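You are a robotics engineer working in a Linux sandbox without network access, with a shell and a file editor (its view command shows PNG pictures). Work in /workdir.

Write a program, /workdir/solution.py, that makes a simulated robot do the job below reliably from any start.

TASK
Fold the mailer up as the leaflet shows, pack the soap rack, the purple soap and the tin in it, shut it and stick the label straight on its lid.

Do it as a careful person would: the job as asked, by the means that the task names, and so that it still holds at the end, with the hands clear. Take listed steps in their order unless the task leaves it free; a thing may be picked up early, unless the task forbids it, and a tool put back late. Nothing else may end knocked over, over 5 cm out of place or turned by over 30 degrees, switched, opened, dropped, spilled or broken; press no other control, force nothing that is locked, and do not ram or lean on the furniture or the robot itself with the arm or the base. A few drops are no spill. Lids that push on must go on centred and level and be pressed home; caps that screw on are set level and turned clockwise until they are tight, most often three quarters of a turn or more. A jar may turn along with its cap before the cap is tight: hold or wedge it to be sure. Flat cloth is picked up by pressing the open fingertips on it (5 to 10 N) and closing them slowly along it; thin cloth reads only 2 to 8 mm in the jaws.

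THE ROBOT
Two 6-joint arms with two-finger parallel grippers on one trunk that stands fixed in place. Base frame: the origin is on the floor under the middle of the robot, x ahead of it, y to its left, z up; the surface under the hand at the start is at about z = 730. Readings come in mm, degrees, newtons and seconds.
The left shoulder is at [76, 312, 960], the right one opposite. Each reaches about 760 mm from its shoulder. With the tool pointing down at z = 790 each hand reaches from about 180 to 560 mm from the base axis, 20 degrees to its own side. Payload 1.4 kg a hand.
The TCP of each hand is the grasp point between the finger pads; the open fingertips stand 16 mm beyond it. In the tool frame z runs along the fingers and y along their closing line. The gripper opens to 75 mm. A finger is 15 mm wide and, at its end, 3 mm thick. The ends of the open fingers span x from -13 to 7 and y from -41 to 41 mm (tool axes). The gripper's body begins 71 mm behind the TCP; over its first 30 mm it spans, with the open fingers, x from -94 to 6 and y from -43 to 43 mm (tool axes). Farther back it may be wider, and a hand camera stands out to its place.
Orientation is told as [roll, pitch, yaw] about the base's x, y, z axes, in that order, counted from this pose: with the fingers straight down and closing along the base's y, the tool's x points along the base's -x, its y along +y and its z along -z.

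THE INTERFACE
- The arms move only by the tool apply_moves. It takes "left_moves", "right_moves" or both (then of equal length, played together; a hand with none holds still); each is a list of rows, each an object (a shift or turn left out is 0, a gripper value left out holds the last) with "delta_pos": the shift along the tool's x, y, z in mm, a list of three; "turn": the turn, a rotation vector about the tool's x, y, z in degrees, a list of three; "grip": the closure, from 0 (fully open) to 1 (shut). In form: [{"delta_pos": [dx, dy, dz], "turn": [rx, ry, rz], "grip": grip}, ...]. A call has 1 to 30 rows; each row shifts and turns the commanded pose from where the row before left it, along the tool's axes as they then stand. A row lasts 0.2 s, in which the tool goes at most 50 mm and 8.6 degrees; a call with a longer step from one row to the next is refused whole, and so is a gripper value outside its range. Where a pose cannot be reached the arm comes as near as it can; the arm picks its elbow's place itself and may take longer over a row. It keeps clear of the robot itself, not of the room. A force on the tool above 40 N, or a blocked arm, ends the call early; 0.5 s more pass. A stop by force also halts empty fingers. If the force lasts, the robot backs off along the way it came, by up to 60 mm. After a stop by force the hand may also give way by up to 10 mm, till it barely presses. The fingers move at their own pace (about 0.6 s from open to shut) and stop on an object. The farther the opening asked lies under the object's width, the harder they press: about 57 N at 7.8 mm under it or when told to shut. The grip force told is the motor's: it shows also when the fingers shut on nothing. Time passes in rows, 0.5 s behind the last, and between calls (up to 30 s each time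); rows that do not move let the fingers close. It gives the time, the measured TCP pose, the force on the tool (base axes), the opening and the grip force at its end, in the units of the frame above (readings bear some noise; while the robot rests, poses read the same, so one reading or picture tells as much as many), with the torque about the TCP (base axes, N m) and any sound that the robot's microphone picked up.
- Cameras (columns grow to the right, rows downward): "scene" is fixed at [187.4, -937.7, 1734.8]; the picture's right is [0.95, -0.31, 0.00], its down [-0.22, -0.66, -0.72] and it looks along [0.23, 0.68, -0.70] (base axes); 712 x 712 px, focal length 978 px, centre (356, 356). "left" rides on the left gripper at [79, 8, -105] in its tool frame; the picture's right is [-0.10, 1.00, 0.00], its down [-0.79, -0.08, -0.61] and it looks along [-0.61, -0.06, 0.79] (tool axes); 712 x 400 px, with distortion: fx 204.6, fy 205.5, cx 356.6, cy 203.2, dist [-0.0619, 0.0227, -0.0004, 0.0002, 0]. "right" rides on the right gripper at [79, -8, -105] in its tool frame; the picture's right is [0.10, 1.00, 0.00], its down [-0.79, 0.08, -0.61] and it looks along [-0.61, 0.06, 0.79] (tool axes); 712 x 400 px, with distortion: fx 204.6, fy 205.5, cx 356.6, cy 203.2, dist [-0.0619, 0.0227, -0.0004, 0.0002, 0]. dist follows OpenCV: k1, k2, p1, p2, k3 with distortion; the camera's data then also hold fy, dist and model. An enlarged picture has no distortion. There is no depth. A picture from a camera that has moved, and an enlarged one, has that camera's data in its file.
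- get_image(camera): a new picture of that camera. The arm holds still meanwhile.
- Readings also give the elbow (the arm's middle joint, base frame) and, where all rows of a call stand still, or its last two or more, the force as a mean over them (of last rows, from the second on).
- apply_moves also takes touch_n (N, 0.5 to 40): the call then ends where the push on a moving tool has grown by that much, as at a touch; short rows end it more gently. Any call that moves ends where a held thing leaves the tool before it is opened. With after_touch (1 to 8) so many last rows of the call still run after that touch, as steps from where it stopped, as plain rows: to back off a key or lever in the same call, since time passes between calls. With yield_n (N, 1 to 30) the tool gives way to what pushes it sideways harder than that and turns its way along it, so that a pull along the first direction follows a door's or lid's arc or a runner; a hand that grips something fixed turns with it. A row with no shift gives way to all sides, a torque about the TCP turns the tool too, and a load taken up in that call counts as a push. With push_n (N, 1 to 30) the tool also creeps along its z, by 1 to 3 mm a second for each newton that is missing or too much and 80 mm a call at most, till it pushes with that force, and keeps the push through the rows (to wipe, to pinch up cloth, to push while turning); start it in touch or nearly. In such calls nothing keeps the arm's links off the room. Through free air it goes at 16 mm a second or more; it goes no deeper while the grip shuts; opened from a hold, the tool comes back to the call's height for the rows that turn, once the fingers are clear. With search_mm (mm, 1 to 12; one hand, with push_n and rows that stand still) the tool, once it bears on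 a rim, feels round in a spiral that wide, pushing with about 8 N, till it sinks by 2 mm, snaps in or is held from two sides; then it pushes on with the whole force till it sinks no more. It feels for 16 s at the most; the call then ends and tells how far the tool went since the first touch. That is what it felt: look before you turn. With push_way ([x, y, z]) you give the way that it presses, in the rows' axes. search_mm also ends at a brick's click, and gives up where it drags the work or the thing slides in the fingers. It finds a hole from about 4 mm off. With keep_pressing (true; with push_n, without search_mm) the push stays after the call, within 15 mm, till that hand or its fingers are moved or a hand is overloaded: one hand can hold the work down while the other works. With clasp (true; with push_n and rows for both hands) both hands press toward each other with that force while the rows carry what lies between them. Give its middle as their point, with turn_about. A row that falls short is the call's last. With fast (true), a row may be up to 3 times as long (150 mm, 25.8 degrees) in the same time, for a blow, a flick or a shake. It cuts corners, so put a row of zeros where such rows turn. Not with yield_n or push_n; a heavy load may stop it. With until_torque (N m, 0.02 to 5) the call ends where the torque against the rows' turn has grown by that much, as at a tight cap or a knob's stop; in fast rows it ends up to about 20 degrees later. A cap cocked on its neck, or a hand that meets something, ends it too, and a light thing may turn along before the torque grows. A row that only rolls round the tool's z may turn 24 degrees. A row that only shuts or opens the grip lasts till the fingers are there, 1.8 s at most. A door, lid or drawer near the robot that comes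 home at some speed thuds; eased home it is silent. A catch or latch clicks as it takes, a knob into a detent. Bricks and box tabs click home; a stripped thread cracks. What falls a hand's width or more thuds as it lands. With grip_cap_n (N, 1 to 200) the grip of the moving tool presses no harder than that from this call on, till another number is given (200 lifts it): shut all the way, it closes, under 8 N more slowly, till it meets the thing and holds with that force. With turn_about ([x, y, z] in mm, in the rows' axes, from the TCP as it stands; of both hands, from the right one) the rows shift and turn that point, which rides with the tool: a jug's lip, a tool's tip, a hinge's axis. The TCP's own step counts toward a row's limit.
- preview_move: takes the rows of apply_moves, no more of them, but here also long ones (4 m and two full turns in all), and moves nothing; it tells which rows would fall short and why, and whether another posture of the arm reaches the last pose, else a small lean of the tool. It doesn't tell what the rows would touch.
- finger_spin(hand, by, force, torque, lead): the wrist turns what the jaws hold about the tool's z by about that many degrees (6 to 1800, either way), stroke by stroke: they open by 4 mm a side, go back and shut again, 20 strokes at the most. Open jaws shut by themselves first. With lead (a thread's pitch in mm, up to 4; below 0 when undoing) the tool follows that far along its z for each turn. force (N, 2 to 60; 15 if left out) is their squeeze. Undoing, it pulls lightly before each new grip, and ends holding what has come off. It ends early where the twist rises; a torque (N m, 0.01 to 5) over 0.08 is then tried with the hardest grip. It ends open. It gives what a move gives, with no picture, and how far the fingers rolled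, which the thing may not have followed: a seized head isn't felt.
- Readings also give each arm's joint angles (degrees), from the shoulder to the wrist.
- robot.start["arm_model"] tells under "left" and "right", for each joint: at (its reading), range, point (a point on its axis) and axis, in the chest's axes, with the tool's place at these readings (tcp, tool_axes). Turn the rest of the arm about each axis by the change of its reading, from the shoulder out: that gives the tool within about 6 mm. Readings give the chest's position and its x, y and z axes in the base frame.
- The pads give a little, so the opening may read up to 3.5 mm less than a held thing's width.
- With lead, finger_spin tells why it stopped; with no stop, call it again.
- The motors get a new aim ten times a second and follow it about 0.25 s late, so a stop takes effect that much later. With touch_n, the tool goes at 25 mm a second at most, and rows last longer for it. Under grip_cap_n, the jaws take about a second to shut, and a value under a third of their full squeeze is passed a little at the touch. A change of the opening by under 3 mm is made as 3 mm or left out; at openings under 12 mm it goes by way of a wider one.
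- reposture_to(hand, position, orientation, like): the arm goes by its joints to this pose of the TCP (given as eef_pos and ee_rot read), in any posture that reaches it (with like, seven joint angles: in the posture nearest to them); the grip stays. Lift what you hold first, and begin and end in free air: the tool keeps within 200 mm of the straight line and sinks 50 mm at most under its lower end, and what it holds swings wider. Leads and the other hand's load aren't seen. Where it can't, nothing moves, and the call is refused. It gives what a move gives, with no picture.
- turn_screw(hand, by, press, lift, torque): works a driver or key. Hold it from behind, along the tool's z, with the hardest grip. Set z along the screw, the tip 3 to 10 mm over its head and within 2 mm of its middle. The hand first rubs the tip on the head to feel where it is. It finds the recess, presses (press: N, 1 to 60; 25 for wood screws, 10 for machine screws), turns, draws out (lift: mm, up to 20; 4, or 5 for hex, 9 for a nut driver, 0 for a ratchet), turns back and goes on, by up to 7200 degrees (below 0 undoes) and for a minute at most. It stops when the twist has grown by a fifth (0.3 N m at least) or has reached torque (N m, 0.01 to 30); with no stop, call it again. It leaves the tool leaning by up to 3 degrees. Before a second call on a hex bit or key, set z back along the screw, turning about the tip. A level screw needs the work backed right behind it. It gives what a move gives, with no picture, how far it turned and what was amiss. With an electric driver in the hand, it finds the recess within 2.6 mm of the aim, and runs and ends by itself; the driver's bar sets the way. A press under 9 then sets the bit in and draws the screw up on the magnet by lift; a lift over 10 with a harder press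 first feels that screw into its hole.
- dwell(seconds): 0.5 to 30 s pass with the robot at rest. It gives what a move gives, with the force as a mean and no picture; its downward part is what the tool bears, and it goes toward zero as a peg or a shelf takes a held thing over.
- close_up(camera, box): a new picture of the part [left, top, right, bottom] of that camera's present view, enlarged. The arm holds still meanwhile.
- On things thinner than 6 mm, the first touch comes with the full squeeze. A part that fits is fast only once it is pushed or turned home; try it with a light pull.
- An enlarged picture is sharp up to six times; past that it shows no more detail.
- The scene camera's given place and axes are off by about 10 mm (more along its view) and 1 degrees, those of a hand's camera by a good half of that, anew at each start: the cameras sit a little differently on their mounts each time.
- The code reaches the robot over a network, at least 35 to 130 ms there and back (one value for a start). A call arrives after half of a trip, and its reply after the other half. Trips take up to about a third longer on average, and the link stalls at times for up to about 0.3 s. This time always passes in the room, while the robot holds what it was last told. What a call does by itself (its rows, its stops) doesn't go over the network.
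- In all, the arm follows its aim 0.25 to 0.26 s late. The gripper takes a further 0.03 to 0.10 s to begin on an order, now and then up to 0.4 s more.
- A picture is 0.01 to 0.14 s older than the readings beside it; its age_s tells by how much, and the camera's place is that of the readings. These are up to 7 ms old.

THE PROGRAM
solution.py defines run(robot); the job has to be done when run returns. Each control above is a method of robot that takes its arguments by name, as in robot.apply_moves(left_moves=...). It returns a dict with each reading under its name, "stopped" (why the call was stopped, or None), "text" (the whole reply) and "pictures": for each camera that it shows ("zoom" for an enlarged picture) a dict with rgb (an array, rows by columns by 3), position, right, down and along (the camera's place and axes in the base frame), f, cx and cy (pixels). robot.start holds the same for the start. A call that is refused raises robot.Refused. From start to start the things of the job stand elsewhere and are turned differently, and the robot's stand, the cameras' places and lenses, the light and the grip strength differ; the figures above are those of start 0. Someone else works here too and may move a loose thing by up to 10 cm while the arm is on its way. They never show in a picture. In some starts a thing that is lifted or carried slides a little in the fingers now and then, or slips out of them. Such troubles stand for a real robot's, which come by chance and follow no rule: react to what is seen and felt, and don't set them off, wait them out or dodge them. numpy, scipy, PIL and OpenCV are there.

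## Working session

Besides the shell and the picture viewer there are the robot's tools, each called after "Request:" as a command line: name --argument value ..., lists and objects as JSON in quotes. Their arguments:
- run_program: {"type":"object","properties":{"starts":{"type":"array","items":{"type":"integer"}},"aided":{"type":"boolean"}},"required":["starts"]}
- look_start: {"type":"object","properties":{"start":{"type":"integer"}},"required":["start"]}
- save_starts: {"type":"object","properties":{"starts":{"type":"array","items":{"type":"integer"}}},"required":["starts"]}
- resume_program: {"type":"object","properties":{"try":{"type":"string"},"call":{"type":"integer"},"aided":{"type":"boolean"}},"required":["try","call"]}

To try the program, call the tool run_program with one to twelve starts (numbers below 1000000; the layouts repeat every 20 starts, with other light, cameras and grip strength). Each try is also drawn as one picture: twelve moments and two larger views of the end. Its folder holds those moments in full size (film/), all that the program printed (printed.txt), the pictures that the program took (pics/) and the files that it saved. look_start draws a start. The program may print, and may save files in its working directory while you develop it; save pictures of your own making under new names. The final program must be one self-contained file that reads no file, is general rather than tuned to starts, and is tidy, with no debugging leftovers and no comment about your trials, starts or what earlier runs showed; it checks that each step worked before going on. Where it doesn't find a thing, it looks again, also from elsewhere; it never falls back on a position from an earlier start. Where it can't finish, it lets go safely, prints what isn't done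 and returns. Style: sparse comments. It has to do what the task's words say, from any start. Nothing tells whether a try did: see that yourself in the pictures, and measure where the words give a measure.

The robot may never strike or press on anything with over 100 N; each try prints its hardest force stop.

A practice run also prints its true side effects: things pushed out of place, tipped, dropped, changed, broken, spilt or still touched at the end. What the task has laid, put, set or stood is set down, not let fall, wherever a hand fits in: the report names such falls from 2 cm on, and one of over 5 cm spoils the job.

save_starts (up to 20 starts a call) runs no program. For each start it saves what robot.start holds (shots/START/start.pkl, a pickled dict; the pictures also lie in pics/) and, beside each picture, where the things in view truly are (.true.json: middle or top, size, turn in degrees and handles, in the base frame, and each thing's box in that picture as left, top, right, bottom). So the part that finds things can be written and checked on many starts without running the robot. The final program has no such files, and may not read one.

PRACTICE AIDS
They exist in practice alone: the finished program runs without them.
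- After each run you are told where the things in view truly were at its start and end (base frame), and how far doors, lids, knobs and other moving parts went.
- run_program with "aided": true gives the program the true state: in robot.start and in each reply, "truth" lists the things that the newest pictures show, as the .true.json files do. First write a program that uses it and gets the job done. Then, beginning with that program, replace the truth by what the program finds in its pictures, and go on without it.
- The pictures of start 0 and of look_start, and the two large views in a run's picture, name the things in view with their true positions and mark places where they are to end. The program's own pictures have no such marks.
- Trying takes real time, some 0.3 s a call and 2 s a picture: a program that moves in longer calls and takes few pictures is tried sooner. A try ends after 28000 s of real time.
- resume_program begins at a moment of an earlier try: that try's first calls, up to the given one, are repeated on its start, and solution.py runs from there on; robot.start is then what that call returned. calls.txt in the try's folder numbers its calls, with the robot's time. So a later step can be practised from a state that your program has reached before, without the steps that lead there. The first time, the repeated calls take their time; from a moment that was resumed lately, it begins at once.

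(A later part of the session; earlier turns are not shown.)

```bash
cd /workdir && cat build.sh && wc src/*.py && cat src/a_core.py
```

```text
#!/bin/bash
# ./build.sh final | ./build.sh dev LAST RETRY [rundir step]
cd /workdir
if [ "$1" = final ]; then cat src/a_core.py src/b_vision.py src/c_job.py > solution.py; exit; fi
cat src/a_core.py src/b_vision.py src/c_job.py src/z_hook.py $EXTRA > solution.py
python3 - "$@" >> solution.py <<'P'
import sys,pickle,base64
a=sys.argv; r=None
if len(a)>4:
    d=pickle.load(open('runs/%s/log.pkl'%a[4],'rb'))[1][int(a[5])]; r=base64.b64encode(pickle.dumps((int(a[5]),d))).decode(); print('resume call',d['n'],file=sys.stderr)
import os; print('LAST, RETRY, RESUME = %s, %s, %r'%(a[2],a[3],r)); print('TRACE = [%s]'%os.environ.get('TRACE',''))
P
  408  2219 16634 src/a_core.py
  229  1410 10620 src/b_vision.py
  718  4216 36795 src/c_job.py
   90   894  6502 src/z_hook.py
 1445  8739 70551 total
"""Folds a roll-end mailer, packs it, shuts it and labels it. Units: mm, degrees, newtons.

The mailer's frame has X toward the lid, Y to the left and its origin on the table under the middle of the base.
"""
from collections import Counter
from contextlib import suppress
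from functools import partial
from typing import NamedTuple

import cv2
import numpy as np
from scipy.ndimage import map_coordinates
from scipy.optimize import least_squares
from scipy.spatial.transform import Rotation

TABLE = 730.0
TRIM = 12.0
SIDE = {'left': 1, 'right': -1}
OTHER = {'left': 'right', 'right': 'left'}
DOWN = np.diag([-1.0, 1.0, -1.0])
ZERO = np.zeros(3)


class Setback(Exception):
    """A step went wrong and may be tried again."""


class Unfinished(Exception):
    """The job cannot go on."""


def rot(*vector):
    return cv2.Rodrigues(np.radians(np.array(vector, float)))[0]


def rotvec(R):
    return Rotation.from_matrix(R).as_rotvec(degrees=True)


def yaw_of(R):
    return np.degrees(np.arctan2(R[1, 0] - R[0, 1], R[0, 0] + R[1, 1]))


def up(z):
    return np.array([0.0, 0.0, z])


def tool(yaw=0, lean=0, toward=0):
    """Fingers down, turned by yaw, then leaned so that they point toward the given heading."""
    a = np.radians(toward)
    return rot(lean * np.sin(a), -lean * np.cos(a), 0) @ rot(0, 0, yaw) @ DOWN


class Aim(NamedTuple):
    """A TCP pose, with the jaws' opening and the force to exert there."""
    p: np.ndarray
    R: np.ndarray
    jaws: float = 0.0
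    push: np.ndarray = ZERO

    @property
    def tip(self):
        return self.p + 16 * self.R[:, 2]

    def moved(self, shift):
        return self._replace(p=self.p + shift, push=ZERO)

    def back(self, distance):
        return self.moved(-distance * self.R[:, 2])

    def opened(self, jaws):
        return self._replace(jaws=jaws)

    def pushing(self, force):
        return self._replace(push=np.array(force, float))

    def turned(self, M, about):
        return Aim(about + M @ (self.p - about), M @ self.R, self.jaws)


def tip_at(point, R, jaws=0.0):
    return Aim(np.array(point, float) - 16 * R[:, 2], R, jaws)


# ---------------------------------------------------------------- arms

LIMITS = np.array([[-148, 173], [-88, 118], [2, 175], [-88, 88], [2, 178], [-118, 118]], float)
UPPER, FORE, KINK, WRIST = 264.0, np.hypot(245, 60), np.degrees(np.arctan2(60, 245)), 74.1
HAND = np.array([44.0, 0.0, 166.2])
STIFFNESS = np.array([80, 80, 80, 10, 10, 10.0])  # N m per radian
FLEX = np.array([0, 0.06, 0.12, 0.6, 0.4, 0])     # degrees per N m that the motors don't read
DROOP = np.array([0, 0.013, 0.1, 0, 0.7, 0])      # degrees per N m that the motors fall short


def chain(hand, q):
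    """TCP place and axes, and each joint's point and axis."""
    s = SIDE[hand]
    p, R, joints = np.array([60.0, 300 * s, 960]), np.eye(3), []
    links = [((0, 0, 0), (0, 0, -s), q[0]), ((20, 0, 0), (0, 1, 0), q[1]), ((0, 0, UPPER), (0, 1, 0), q[2]),
             ((-60, 0, 245), (0, 1, 0), q[3]), ((0, 0, WRIST), (-s, 0, 0), q[4] - 90), ((0, 0, 0), (0, 0, -s), q[5])]
    for shift, axis, angle in links:
        p = p + R @ shift
        joints.append((p, R @ axis))
        R = R @ rot(*np.multiply(axis, angle))
    return p + R @ HAND, R, joints


def forward(hand, q):
    return Aim(*chain(hand, q)[:2])


def inverse(hand, aim):
    """Joint angles for a pose, and how far they are from their limits."""
    s = SIDE[hand]
    w = aim.p - aim.R @ HAND - [60, 300 * s, 960]
    azimuth = np.degrees(np.arctan2(w[1], w[0]))
    M = rot(0, 0, -azimuth) @ aim.R
    pitch = np.degrees(np.arctan2(M[0, 2], M[2, 2])) % 360
    sway = np.degrees(np.arcsin(np.clip(-M[1, 2], -1, 1)))
    spin = yaw_of((rot(0, pitch, 0) @ rot(sway, 0, 0)).T @ M)
    r = np.hypot(w[0], w[1]) - 20 - WRIST * np.sin(np.radians(pitch))
    z = w[2] - WRIST * np.cos(np.radians(pitch))
    bend = np.arccos(np.clip((r * r + z * z - UPPER ** 2 - FORE ** 2) / (2 * UPPER * FORE), -1, 1))
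    shoulder = np.degrees(np.arctan2(r, z) - np.arctan2(FORE * np.sin(bend), UPPER + FORE * np.cos(bend)))
    elbow = np.degrees(bend) + KINK
    q = np.array([-s * azimuth, shoulder, elbow, pitch - shoulder - elbow, 90 - s * sway, -s * spin])
    return q, min((q - LIMITS[:, 0]).min(), (LIMITS[:, 1] - q).min(), UPPER + FORE - np.hypot(r, z))


def torques(hand, q, push=ZERO):
    """Joint torques from the arm's weight, and those that a push with the fingertips takes."""
    p, R, joints = chain(hand, q)
    o, axes = (np.array(x) for x in zip(*joints))
    masses = [(1.24, (o[1] + o[2]) / 2), (0.85, (o[2] + o[3]) / 2), (0.46, 0.3 * o[3] + 0.7 * o[4]),
              (0.35, o[4] + 20 * R[:, 2]), (0.55, p + R @ [-40, 0, -95])]

    def moment(point, force):
        return (np.cross(point - o, force) * axes).sum(1) / 1000

    weight = sum(moment(c, up(-9.81 * m)) * (np.arange(6) <= k + 1) for k, (m, c) in enumerate(masses))
    return weight, moment(p + 16 * R[:, 2], push)


class Arm:
    """Turns true poses into commands, allowing for joint offsets, sag, friction and softness."""

    def __init__(self, hand, reply):
        self.hand = hand
        self.errors = np.zeros(12)  # joint offsets, then shift and turn of the camera's mount
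        self.update(reply)
        self.command, self.goal = self.read, self.pose.opened(self.width)
        self.relax()

    def update(self, reply):
        R = Rotation.from_euler('xyz', reply[self.hand + '_ee_rot'], degrees=True).as_matrix() @ DOWN
        self.read = Aim(np.array(reply[self.hand + '_eef_pos'], float), R)
        self.q = inverse(self.hand, self.read)[0]
        self.flexed = self.q + FLEX * torques(self.hand, self.q)[0]
        self.width = reply[self.hand + '_width']

    def relax(self):
        self.goal = self.pose.opened(self.goal.jaws)
        self.last_q, self.bias, self.drive = self.q, np.zeros(6), np.zeros(6)

    @property
    def pose(self):
        return forward(self.hand, self.flexed + self.errors[:6])

    @property
    def miss(self):
        pose = self.pose
        return max(np.linalg.norm(pose.p - self.goal.p), np.linalg.norm(rotvec(pose.R @ self.goal.R.T)))

    def motors(self, aim):
        q = inverse(self.hand, aim)[0]
        return q - self.errors[:6] - FLEX * torques(self.hand, q)[0]

    def correct(self, gain):
        cap = np.array([4, 4, 3, 12, 12, 8.0])
        self.bias = np.clip(self.bias + gain * (self.motors(self.goal) - self.q), -cap, cap)

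    def path(self, aims, step, turn, by_joints):
        def rows_between(a, b):
            return max(np.linalg.norm(b.p - a.p) / step, np.linalg.norm(rotvec(a.R.T @ b.R)) / turn)

        out = []
        for a, b in zip([self.goal, *aims], aims):
            if by_joints:
                q0, q1 = inverse(self.hand, a)[0], inverse(self.hand, b)[0]
                poses = [forward(self.hand, q) for q in np.linspace(q0, q1, 21)]
                n = 1 + int(20 * max(map(rows_between, poses, poses[1:])))
                out += [forward(self.hand, q).opened(b.jaws) for q in np.linspace(q0, q1, n + 1)[1:]]
            else:
                n = max(1, int(np.ceil(max(rows_between(a, b), np.linalg.norm(b.push - a.push) / 4) - 1e-6)))
                v = rotvec(a.R.T @ b.R)
                out += [Aim(a.p + (b.p - a.p) * t, a.R @ rot(*v * t), b.jaws, a.push + (b.push - a.push) * t)
                        for t in np.arange(1, n + 1) / n]
        if min(inverse(self.hand, aim)[1] for aim in out) < -12:
            raise Setback(f'out of the {self.hand} arm\'s reach')
        return out

    def row(self, aim):
        q = self.motors(aim)
        weight, load = torques(self.hand, q, aim.push)
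        q = q + np.degrees(load / STIFFNESS) + self.bias
        self.drive = np.clip(self.drive + (q - self.last_q) / 0.06, -1, 1)
        self.last_q, self.goal = q, aim
        friction = np.array([0.25, 0.155 * abs(weight[1]), 0.95, 0.95, 0.75, 0.77])
        q = np.clip(q + self.drive * friction - DROOP * weight, LIMITS[:, 0] + 0.3, LIMITS[:, 1] - 0.3)
        q[2] = max(q[2], KINK + 5)
        old, new = self.command, forward(self.hand, q)
        shift, turn = old.R.T @ (new.p - old.p), rotvec(old.R.T @ new.R)
        scale = 1 / max(1, np.linalg.norm(shift) / 49, np.linalg.norm(turn) / 8.5)
        shift, turn = shift * scale, turn * scale
        self.command = Aim(old.p + old.R @ shift, old.R @ rot(*turn))
        return {'delta_pos': shift.tolist(), 'turn': turn.tolist(), 'grip': float(np.clip(1 - aim.jaws / 75, 0, 1))}


class Rig:
    """Both arms, moved together."""

    def __init__(self, robot):
        self.robot = robot
        self.arms = {hand: Arm(hand, robot.start) for hand in SIDE}
        self.clicks = 0

    def note(self, reply):
        for arm in self.arms.values():
            arm.update(reply)
        self.clicks += 'click' in reply['text']
        return reply

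    def wait(self, seconds):
        self.note(self.robot.dwell(seconds=seconds))

    def anchor(self, arm, pose):
        """Rows are relative; this sets the commanded pose outright."""
        angles = Rotation.from_matrix(pose.R @ DOWN).as_euler('xyz', degrees=True)
        self.note(self.robot.reposture_to(hand=arm.hand, position=pose.p.tolist(), orientation=angles.tolist(),
                                          like=np.insert(arm.q, 2, 0).tolist()))
        arm.command = pose

    def play(self, part, options):
        """One call. Tells why it ended early, if it did."""
        rows = {hand + '_moves': [self.arms[hand].row(aim) for aim in aims] for hand, aims in part.items()}
        reply = self.note(self.robot.apply_moves(**rows, **options))
        if reply['stopped']:
            for arm in self.arms.values():
                arm.command = arm.read
        elif 'out of reach' in reply['text']:
            for hand in part:
                self.anchor(self.arms[hand], self.arms[hand].read)
            return 'the pose is out of reach'
        return reply['stopped']

    def move(self, hand, *aims, **how):
        self.go({hand: aims}, **how)

    def go(self, ways, step=25, turn=6, hold=1, gain=None, settle=0, chunk=30, by_joints=False, **options):
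        """Play the aims. With a gain, what each call of `chunk` rows misses is made up in the next."""
        paths = {hand: self.arms[hand].path(aims, step, turn, by_joints) for hand, aims in ways.items()}
        arms = [self.arms[hand] for hand in ways]
        if gain is None:
            for arm in arms:
                arm.bias = np.zeros(6)
        n = max(map(len, paths.values())) + hold
        paths = {hand: path + path[-1:] * (n - len(path)) for hand, path in paths.items()}
        i = stops = 0
        while i < n + settle:
            part = {hand: path[i:i + chunk] or path[-1:] for hand, path in paths.items()}
            why = self.play(part, options)
            if why:
                stops += 1
                if stops > 3 or not ('held' in why or 'reach' in why):
                    for arm in self.arms.values():
                        arm.relax()
                    raise Setback(why)
                if i < n:
                    i += int(np.argmin(sum(np.linalg.norm([aim.p for aim in aims] - self.arms[hand].pose.p, axis=1)
                                           for hand, aims in part.items())))
                for hand, arm in self.arms.items():
                    paths.setdefault(hand, [arm.goal] * n)
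                continue
            i = min(i + chunk, n) if i < n else i + 1
            if gain is None:
                continue
            if i >= n and all(arm.miss < 1.5 for arm in arms):
                break
            for arm in arms:
                arm.correct(gain)

    def swing(self, aims, hold=1):
        """Through free air, by the joints."""
        self.go({hand: [aim] for hand, aim in aims.items()}, by_joints=True, step=35, turn=8, hold=hold)
        for hand in aims:
            arm = self.arms[hand]
            if arm.miss > 8 or np.abs(arm.q - arm.motors(arm.goal)).max() > 2.5:
                self.anchor(arm, arm.command)


EXACT = dict(gain=0.8, settle=2)


# ---------------------------------------------------------------- the mailer

class Panel(NamedTuple):
    parent: str
    hinge: tuple
    axis: tuple
    shape: list
    thick: float = 2.8


def mailer_panels():
    def mirrored(half):
        return half + [(x, -y) for x, y in half[::-1]]

    panels = {
        'base': Panel('', (), (), mirrored([(-45.5, 83.2), (45.5, 83.2)])),
        'front': Panel('base', (-45.5, 0), (0, 1), mirrored([(-114.3, 80), (-45.5, 80)])),
        'back': Panel('base', (45.5, 0), (0, -1), mirrored([(45.5, 80), (114.5, 80)])),
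        'lid': Panel('back', (114.5, 0), (0, -1), mirrored([(114.5, 72), (202.5, 72)])),
        'flap': Panel('lid', (202.5, 0), (0, -1),
                      mirrored([(202.5, 67.3), (244, 67.3), (252, 65.6), (259, 61), (264, 54), (265.7, 45.3)]))}
    ear = [(49.3, 80), (49.3, 116.5), (53.5, 120.8), (97, 120.8), (112, 95), (112.6, 80)]
    inner = [(-42.8, 159), (-40, 225), (-10, 225), (-8, 228.5), (8, 228.5), (10, 225), (40, 225), (42.8, 159)]
    wing = [(117.7, 72), (119, 84), (122.3, 93), (127, 102), (138.6, 116.5), (154.5, 131.3), (175, 131.3), (195.5, 72)]
    for side, s in SIDE.items():
        for name, parent, shape in (
                ('front ear', 'front', [(-x, y) for x, y in ear]), ('back ear', 'back', ear), ('wing', 'lid', wing),
                ('outer', 'base', [(-47, 83.2), (-47, 152.3), (47, 152.3), (47, 83.2)]),
                ('top', side + ' outer', [(-42.8, 152.3), (-42.8, 159), (42.8, 159), (42.8, 152.3)]),
                ('inner', side + ' top', inner)):
            panels[f'{side} {name}'] = Panel(parent, (0, s * shape[0][1]), (s, 0), [(x, s * y) for x, y in shape])
    return panels


MAILER = mailer_panels()
POSE = ('x', 'y', 'z', 'roll', 'pitch', 'yaw')


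def placing(state):
    x, y, z, roll, pitch, yaw = (state.get(key, 0) for key in POSE)
    return rot(0, 0, yaw) @ rot(0, pitch, 0) @ rot(roll, 0, 0), np.array([x, y, z], float)


def frames(state, panels=MAILER):
    """Axes and origin of each panel's mid-plane; the state holds the pose and the angle of each crease."""
    R, p = placing(state)
    out = {}
    for name, panel in panels.items():
        if panel.parent:
            Rp, pp = out[panel.parent]
            M, hinge = rot(*np.multiply([*panel.axis, 0], state.get(name, 0))), np.array([*panel.hinge, 0.0])
            out[name] = Rp @ M, pp + Rp @ (hinge - M @ hinge)
        else:
            out[name] = R, p + R[:, 2] * panel.thick / 2
    return out


def on(frame, x, y, z=0):
    return frame[1] + frame[0] @ [x, y, z]


def inside(points, shape):
    a = np.array(shape, float)
    b = np.roll(a, -1, 0)
    x, y = points[:, :1], points[:, 1:2]
    rise = np.where(a[:, 1] == b[:, 1], 1e-9, b[:, 1] - a[:, 1])
    return (((a[:, 1] > y) != (b[:, 1] > y)) & (x < a[:, 0] + (y - a[:, 1]) * (b[:, 0] - a[:, 0]) / rise)).sum(1) % 2 == 1


def finger_cloud():
    """Points on the shut fingers, in tool axes, from the fingertip."""
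    z, edge, half = np.array([(-66, -95, 27), (-51, -95, 25), (-44, -70, 21.5), (-31, -50, 15.5), (-22, -41, 12),
                              (-12, -31, 8), (5, -14.5, 4.5), (15.5, -4, 2.2)]).T
    return np.array([(x, s * np.interp(h, z, half), h - 16) for h in np.arange(15.5, -66, -1.5) for s in (-1, 1)
                     for x in np.linspace(np.interp(h, z, edge), 7.5, 6)])


FINGERS = finger_cloud()


def pinch(F, name, x, y, heading, flip):
    """Holds a panel by its faces at (x, y), the fingers pointing along `heading` in the flat blank."""
    along, normal = rot(0, 0, heading)[:, 0], up(flip)
    return Aim(on(F[name], x, y), F[name][0] @ np.c_[np.cross(normal, along), normal, along])


def behind(F, name, x, y, R, whole):
    """The shut fingers, their tip over (x, y), just touching a panel's outer face: with their ends, or whole."""
    Q = FINGERS @ R.T @ F[name][0] + [x, y, 0]
    touching = inside(Q, MAILER[name].shape) if whole else FINGERS[:, 2] > -8
    return tip_at(on(F[name], x, y, -1.4 - Q[touching, 2].max(initial=0)), R)


def bent_by(F, name, points):
    """By how much the points turn an ear or wing on from where it stands; None if they miss it."""
    panel = MAILER[name]
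    s, y0 = panel.axis[0], panel.hinge[1]
    Q = (points - F[name][1]) @ F[name][0]
    out = s * (Q[:, 1] - y0)
    r = np.hypot(out, Q[:, 2])
    angle = np.degrees(np.arctan2(Q[:, 2], out) + 1.4 / r)
    hit = inside(np.c_[Q[:, 0], y0 + s * r], panel.shape) & (np.abs(angle) < 70) & (r > 8)
    return angle[hit].max() if hit.any() else None
```

```bash
cd /workdir && cat src/b_vision.py
```

```text
# ---------------------------------------------------------------- seeing

class Thing:
    """A shape made of panels. Its tint weighs log red, green and blue so that it stands out from the ground by 1."""

    def __init__(self, panels, tint, spacing):
        self.panels, self.tint, self.spacing = panels, np.array(tint, float), spacing
        rows = []
        for index, panel in enumerate(panels.values()):
            a = np.array(panel.shape, float)
            b = np.roll(a, -1, 0)
            sense = np.sign((a[:, 0] * b[:, 1] - a[:, 1] * b[:, 0]).sum())
            for p, d in zip(a, b - a):
                n = round(np.linalg.norm(d) / spacing)
                rows += [(index, *(p + d * (k + 0.5) / n), panel.thick / 2, *sense * d / np.linalg.norm(d), 0)
                         for k in range(n)]
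        rows = np.array(rows)
        self.index, self.rim, self.along = rows[:, 0].astype(int), rows[:, 1:4], rows[:, 4:]


def block(length, width, thick, tint):
    shape = [(x * length / 2, y * width / 2) for x, y in ((1, 1), (-1, 1), (-1, -1), (1, -1))]
    return Thing({'base': Panel('', (), (), shape, thick)}, tint, 3)


def disc(diameter, thick, tint):
    shape = [rot(0, 0, a)[:2, 0] * diameter / 2 for a in range(0, 360, 9)]
    return Thing({'base': Panel('', (), (), shape, thick)}, tint, 3)


CARD = Thing(MAILER, (2.5, 0, -2.5), 5)


class View:
    """A picture from a hand's camera."""

    def __init__(self, arm, picture):
        u, _, v = np.linalg.svd(np.array([picture[key] for key in ('right', 'down', 'along')]).T)
        self.hand, self.joints = arm.hand, arm.flexed
        self.mount = (picture['position'] - arm.read.p) @ arm.read.R, arm.read.R.T @ u @ v
        self.p, self.R = self.pose(arm.errors)
        self.focal = np.array([picture['f'], picture.get('fy', picture['f'])])
        self.centre = np.array([picture['cx'], picture['cy']]) - 0.5
        self.dist = picture.get('dist', np.zeros(5))
        self.log = np.log(cv2.GaussianBlur(picture['rgb'].astype('f4'), (0, 0), 0.8) + 8)

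    def pose(self, errors):
        tcp = forward(self.hand, self.joints + errors[:6])
        return tcp.p + tcp.R @ (self.mount[0] + errors[6:9]), tcp.R @ rot(*errors[9:]) @ self.mount[1]

    def pixels(self, points):
        d = (points - self.p) @ self.R
        xy = d[..., :2] / np.maximum(d[..., 2:], 1)
        k1, k2, p1, p2, k3 = self.dist
        r = (xy ** 2).sum(-1, keepdims=True)
        xy = xy * (1 + r * (k1 + r * (k2 + r * k3)) + 2 * (xy @ [p2, p1])[..., None]) + r * [p2, p1]
        return self.centre + self.focal * xy

    def sample(self, points, tint):
        uv = self.pixels(points)
        return map_coordinates(self.log @ np.float32(tint), [uv[..., 1], uv[..., 0]], order=1, cval=np.nan)


def stacked(thing, state, index):
    R, p = zip(*frames(state, thing.panels).values())
    return np.array(R)[index], np.array(p)[index]


def turned(R, vectors):
    return np.einsum('nij,nj->ni', R, vectors)


def unit(vectors):
    return vectors / np.linalg.norm(vectors, axis=-1, keepdims=True)


class Outline:
    """The points of a thing's contour that a view should show."""

    def __init__(self, view, thing, state):
        self.view, self.thing = view, thing
        R, p = stacked(thing, state, thing.index)
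        along = turned(R, thing.along)
        ray = p + turned(R, thing.rim * [1, 1, 0]) - view.p
        across = np.cross(along, unit(ray))
        length = np.linalg.norm(across, axis=1)
        out = unit(across) * np.sign((across * np.cross(along, R[:, :, 2])).sum(1))[:, None]
        local = thing.rim.copy()
        local[:, 2] *= np.sign((out * R[:, :, 2]).sum(1))
        points = p + turned(R, local)
        ray = points + 3 * out - view.p
        first = np.full(len(ray), np.inf)
        for (Rk, pk), panel in zip(frames(state, thing.panels).values(), thing.panels.values()):
            o, d = (view.p - pk) @ Rk, ray @ Rk
            t = -o[2] / d[:, 2]
            hit = inside(o[:2] + t[:, None] * d[:, :2], panel.shape) & (t > 0)
            first[hit] = np.minimum(first, t)[hit]
        uv = view.pixels(points)
        keep = ((first - 1) * np.linalg.norm(ray, axis=1) > 9) & (length > 0.2)
        keep &= ((uv > 4) & (uv < np.array(view.log.shape[1::-1]) - 5)).all(1)
        self.index, self.local, self.points = thing.index[keep], local[keep], points[keep]
        self.along, self.out, self.length, self.free = along[keep], out[keep], length[keep], np.isinf(first)[keep]

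    def edges(self, reach):
        """Offset and strength of the likeliest edge near each point: of colour, or of shade over the thing itself."""
        pixel = np.linalg.norm(self.points - self.view.p, axis=1) / self.view.focal[0]
        n = int(2 * reach / np.median(pixel)) + 6
        offsets = np.arange(-n, n + 1) / 2 * pixel[:, None]
        points = self.points[:, None] + offsets[..., None] * self.out[:, None]
        colour, shade = (self.view.sample(points, tint) for tint in (self.thing.tint, (1.2, 1.2, 1.2)))
        colour, shade = colour[:, :-6] - colour[:, 6:], np.abs(shade[:, :-6] - shade[:, 6:])
        step = np.nan_to_num(np.where(self.free[:, None], colour, shade))
        peaks = np.minimum(step[:, 1:-1], 1) * (step[:, 1:-1] >= np.maximum(step[:, :-2], step[:, 2:]))
        best = np.argmax(peaks * (1 - 0.5 * np.abs(np.arange(4 - n, n - 3)) / n), axis=1)
        rows = np.arange(len(best))
        return offsets[rows, best + 4], peaks[rows, best]


def support(view, thing, state, reach=1.0):
    """How much of the expected contour the picture shows, and how much is expected (mm)."""
    outline = Outline(view, thing, state)
    if not len(outline.points):
        return 0.0, 1.0
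    found = np.clip(outline.edges(reach)[1] * 2, 0, 1)
    return thing.spacing * found @ outline.length, thing.spacing * outline.length.sum()


def search(view, thing, state, span, turn, step):
    """The best place on a grid round the given one."""
    outline = Outline(view, thing, state)
    centre = placing(state)[1]
    pairs = np.array([outline.points + s * step * outline.out - centre for s in (-1, 1)])[:, outline.free][:, ::2]
    if not pairs.size:
        return state
    shifts = np.array([(x, y, 0) for x in np.arange(-span, span + 1, step) for y in np.arange(-span, span + 1, step)])
    best = -np.inf, state
    for angle in np.linspace(-turn, turn, 1 + int(2 * np.radians(turn) * np.abs(pairs[..., :2]).max() / step / 1.5)):
        inner, outer = view.sample((pairs @ rot(0, 0, angle).T)[:, None] + centre + shifts[:, None], thing.tint)
        score = np.clip(np.nan_to_num(inner - outer), -1, 1).sum(1)
        if score.max() > best[0]:
            x, y, _ = centre + shifts[score.argmax()]
            best = score.max(), {**state, 'x': x, 'y': y, 'yaw': state['yaw'] + angle}
    return best[1]


def scan(view, thing, state, key, span):
    """The best angle of one crease."""
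    def merit(change):
        found, expected = support(view, thing, {**state, key: state.get(key, 0) + change}, 2)
        return found - 0.4 * expected - 10 * (change / span) ** 2

    return {**state, key: state.get(key, 0) + max(np.arange(-span, span + 1, 3), key=merit)}


def refine(view, thing, state, spread, reaches=(8, 5, 3, 2, 1.5)):
    """Fits the keys of `spread`, which tells how far each may be off, to the picture's edges."""
    keys, sigma = list(spread), np.array(list(spread.values()), float)
    x = x0 = np.array([state.get(key, 0) for key in keys], float)
    for reach in reaches:
        outline = Outline(view, thing, {**state, **dict(zip(keys, x))})
        if len(outline.points) < 8:
            break
        offset, strength = outline.edges(reach)
        normals = unit(np.cross(outline.along, outline.points + offset[:, None] * outline.out - view.p))
        weight = np.clip(2 * strength - 0.3, 0, 1) * np.sqrt(outline.length)

        def misses(values):
            R, p = stacked(thing, {**state, **dict(zip(keys, values))}, outline.index)
            return ((p + turned(R, outline.local) - view.p) * normals).sum(1)

        for _ in range(3):
            r = misses(x)
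            w = weight / np.hypot(1, 3 * r / reach)
            J = np.array([misses(x + 0.01 * e) - r for e in np.eye(len(x))]).T * 100 * w[:, None]
            x = x - np.linalg.solve(J.T @ J + np.diag(9 / sigma ** 2), J.T @ (w * r) + 9 * (x - x0) / sigma ** 2)
    return {**state, **dict(zip(keys, x))}


def quality(view, thing, state):
    found, expected = support(view, thing, state)
    return found / expected


def lid_ajar(view, state):
    """The lid's angle, if the flap's crease shows where a shut lid would be an even face."""
    angles = np.arange(46, 88)
    lids = [frames({**state, 'lid': angle})['lid'] for angle in angles]
    points = np.array([[on(lid, 203, y, -1.4) for y in np.r_[-60:-19:4, 20:61:4]] for lid in lids])
    shade = view.sample(points, (1 / 3,) * 3)
    steps = np.abs(np.median(np.nan_to_num(shade[2:] - shade[:-2]), axis=1))
    return angles[steps.argmax() + 1] if steps.max() > 0.15 else None


def calibrate(sightings, blank):
    """Each arm's errors and the blank's place, from views and the blank's pose as each one shows it."""
    seen = []
    for view, state in sightings:
        R, p = placing(state)
        seen.append((view, (view.p - p) @ R, R.T @ view.R))
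    sigma = np.tile([1.6] * 6 + [4] * 3 + [0.4] * 3, 2)

    def unpack(x):
        return dict(zip(SIDE, x[:24].reshape(2, 12))), {**blank, **dict(zip(('x', 'y', 'yaw'), x[24:]))}

    def misses(x):
        errors, state = unpack(x)
        R, p = placing(state)
        out = [x[:24] / sigma]
        for view, where, axes in seen:
            pc, Rc = view.pose(errors[view.hand])
            out += [(pc - p - R @ where) / 1.2, rotvec(Rc @ (R @ axes).T) / 0.25]
        return np.concatenate(out)

    fit = least_squares(misses, np.r_[np.zeros(24), blank['x'], blank['y'], blank['yaw']], loss='soft_l1', f_scale=2.5)
    return *unpack(fit.x), np.sqrt(np.mean(fit.fun[24:] ** 2))


def table_edge(view, beyond):
    """Place and heading of the table's near edge, from the line where its wooden trim meets the top."""
    y = np.arange(-300, 200, 5.0)

    def contrast(line):
        points = np.c_[line[0] - y * np.tan(np.radians(line[1])), y, np.full(len(y), TABLE)]
        inner, outer = (view.sample(points + [dx, 0, 0], CARD.tint) for dx in (-2, 2))
        return np.clip(np.nan_to_num(inner - outer), -2, 2).mean()

    x, heading = max(((x, a) for x in np.arange(beyond - 250, beyond) for a in np.arange(-6, 6.1, 0.5)), key=contrast)
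    return x - TRIM, heading
```

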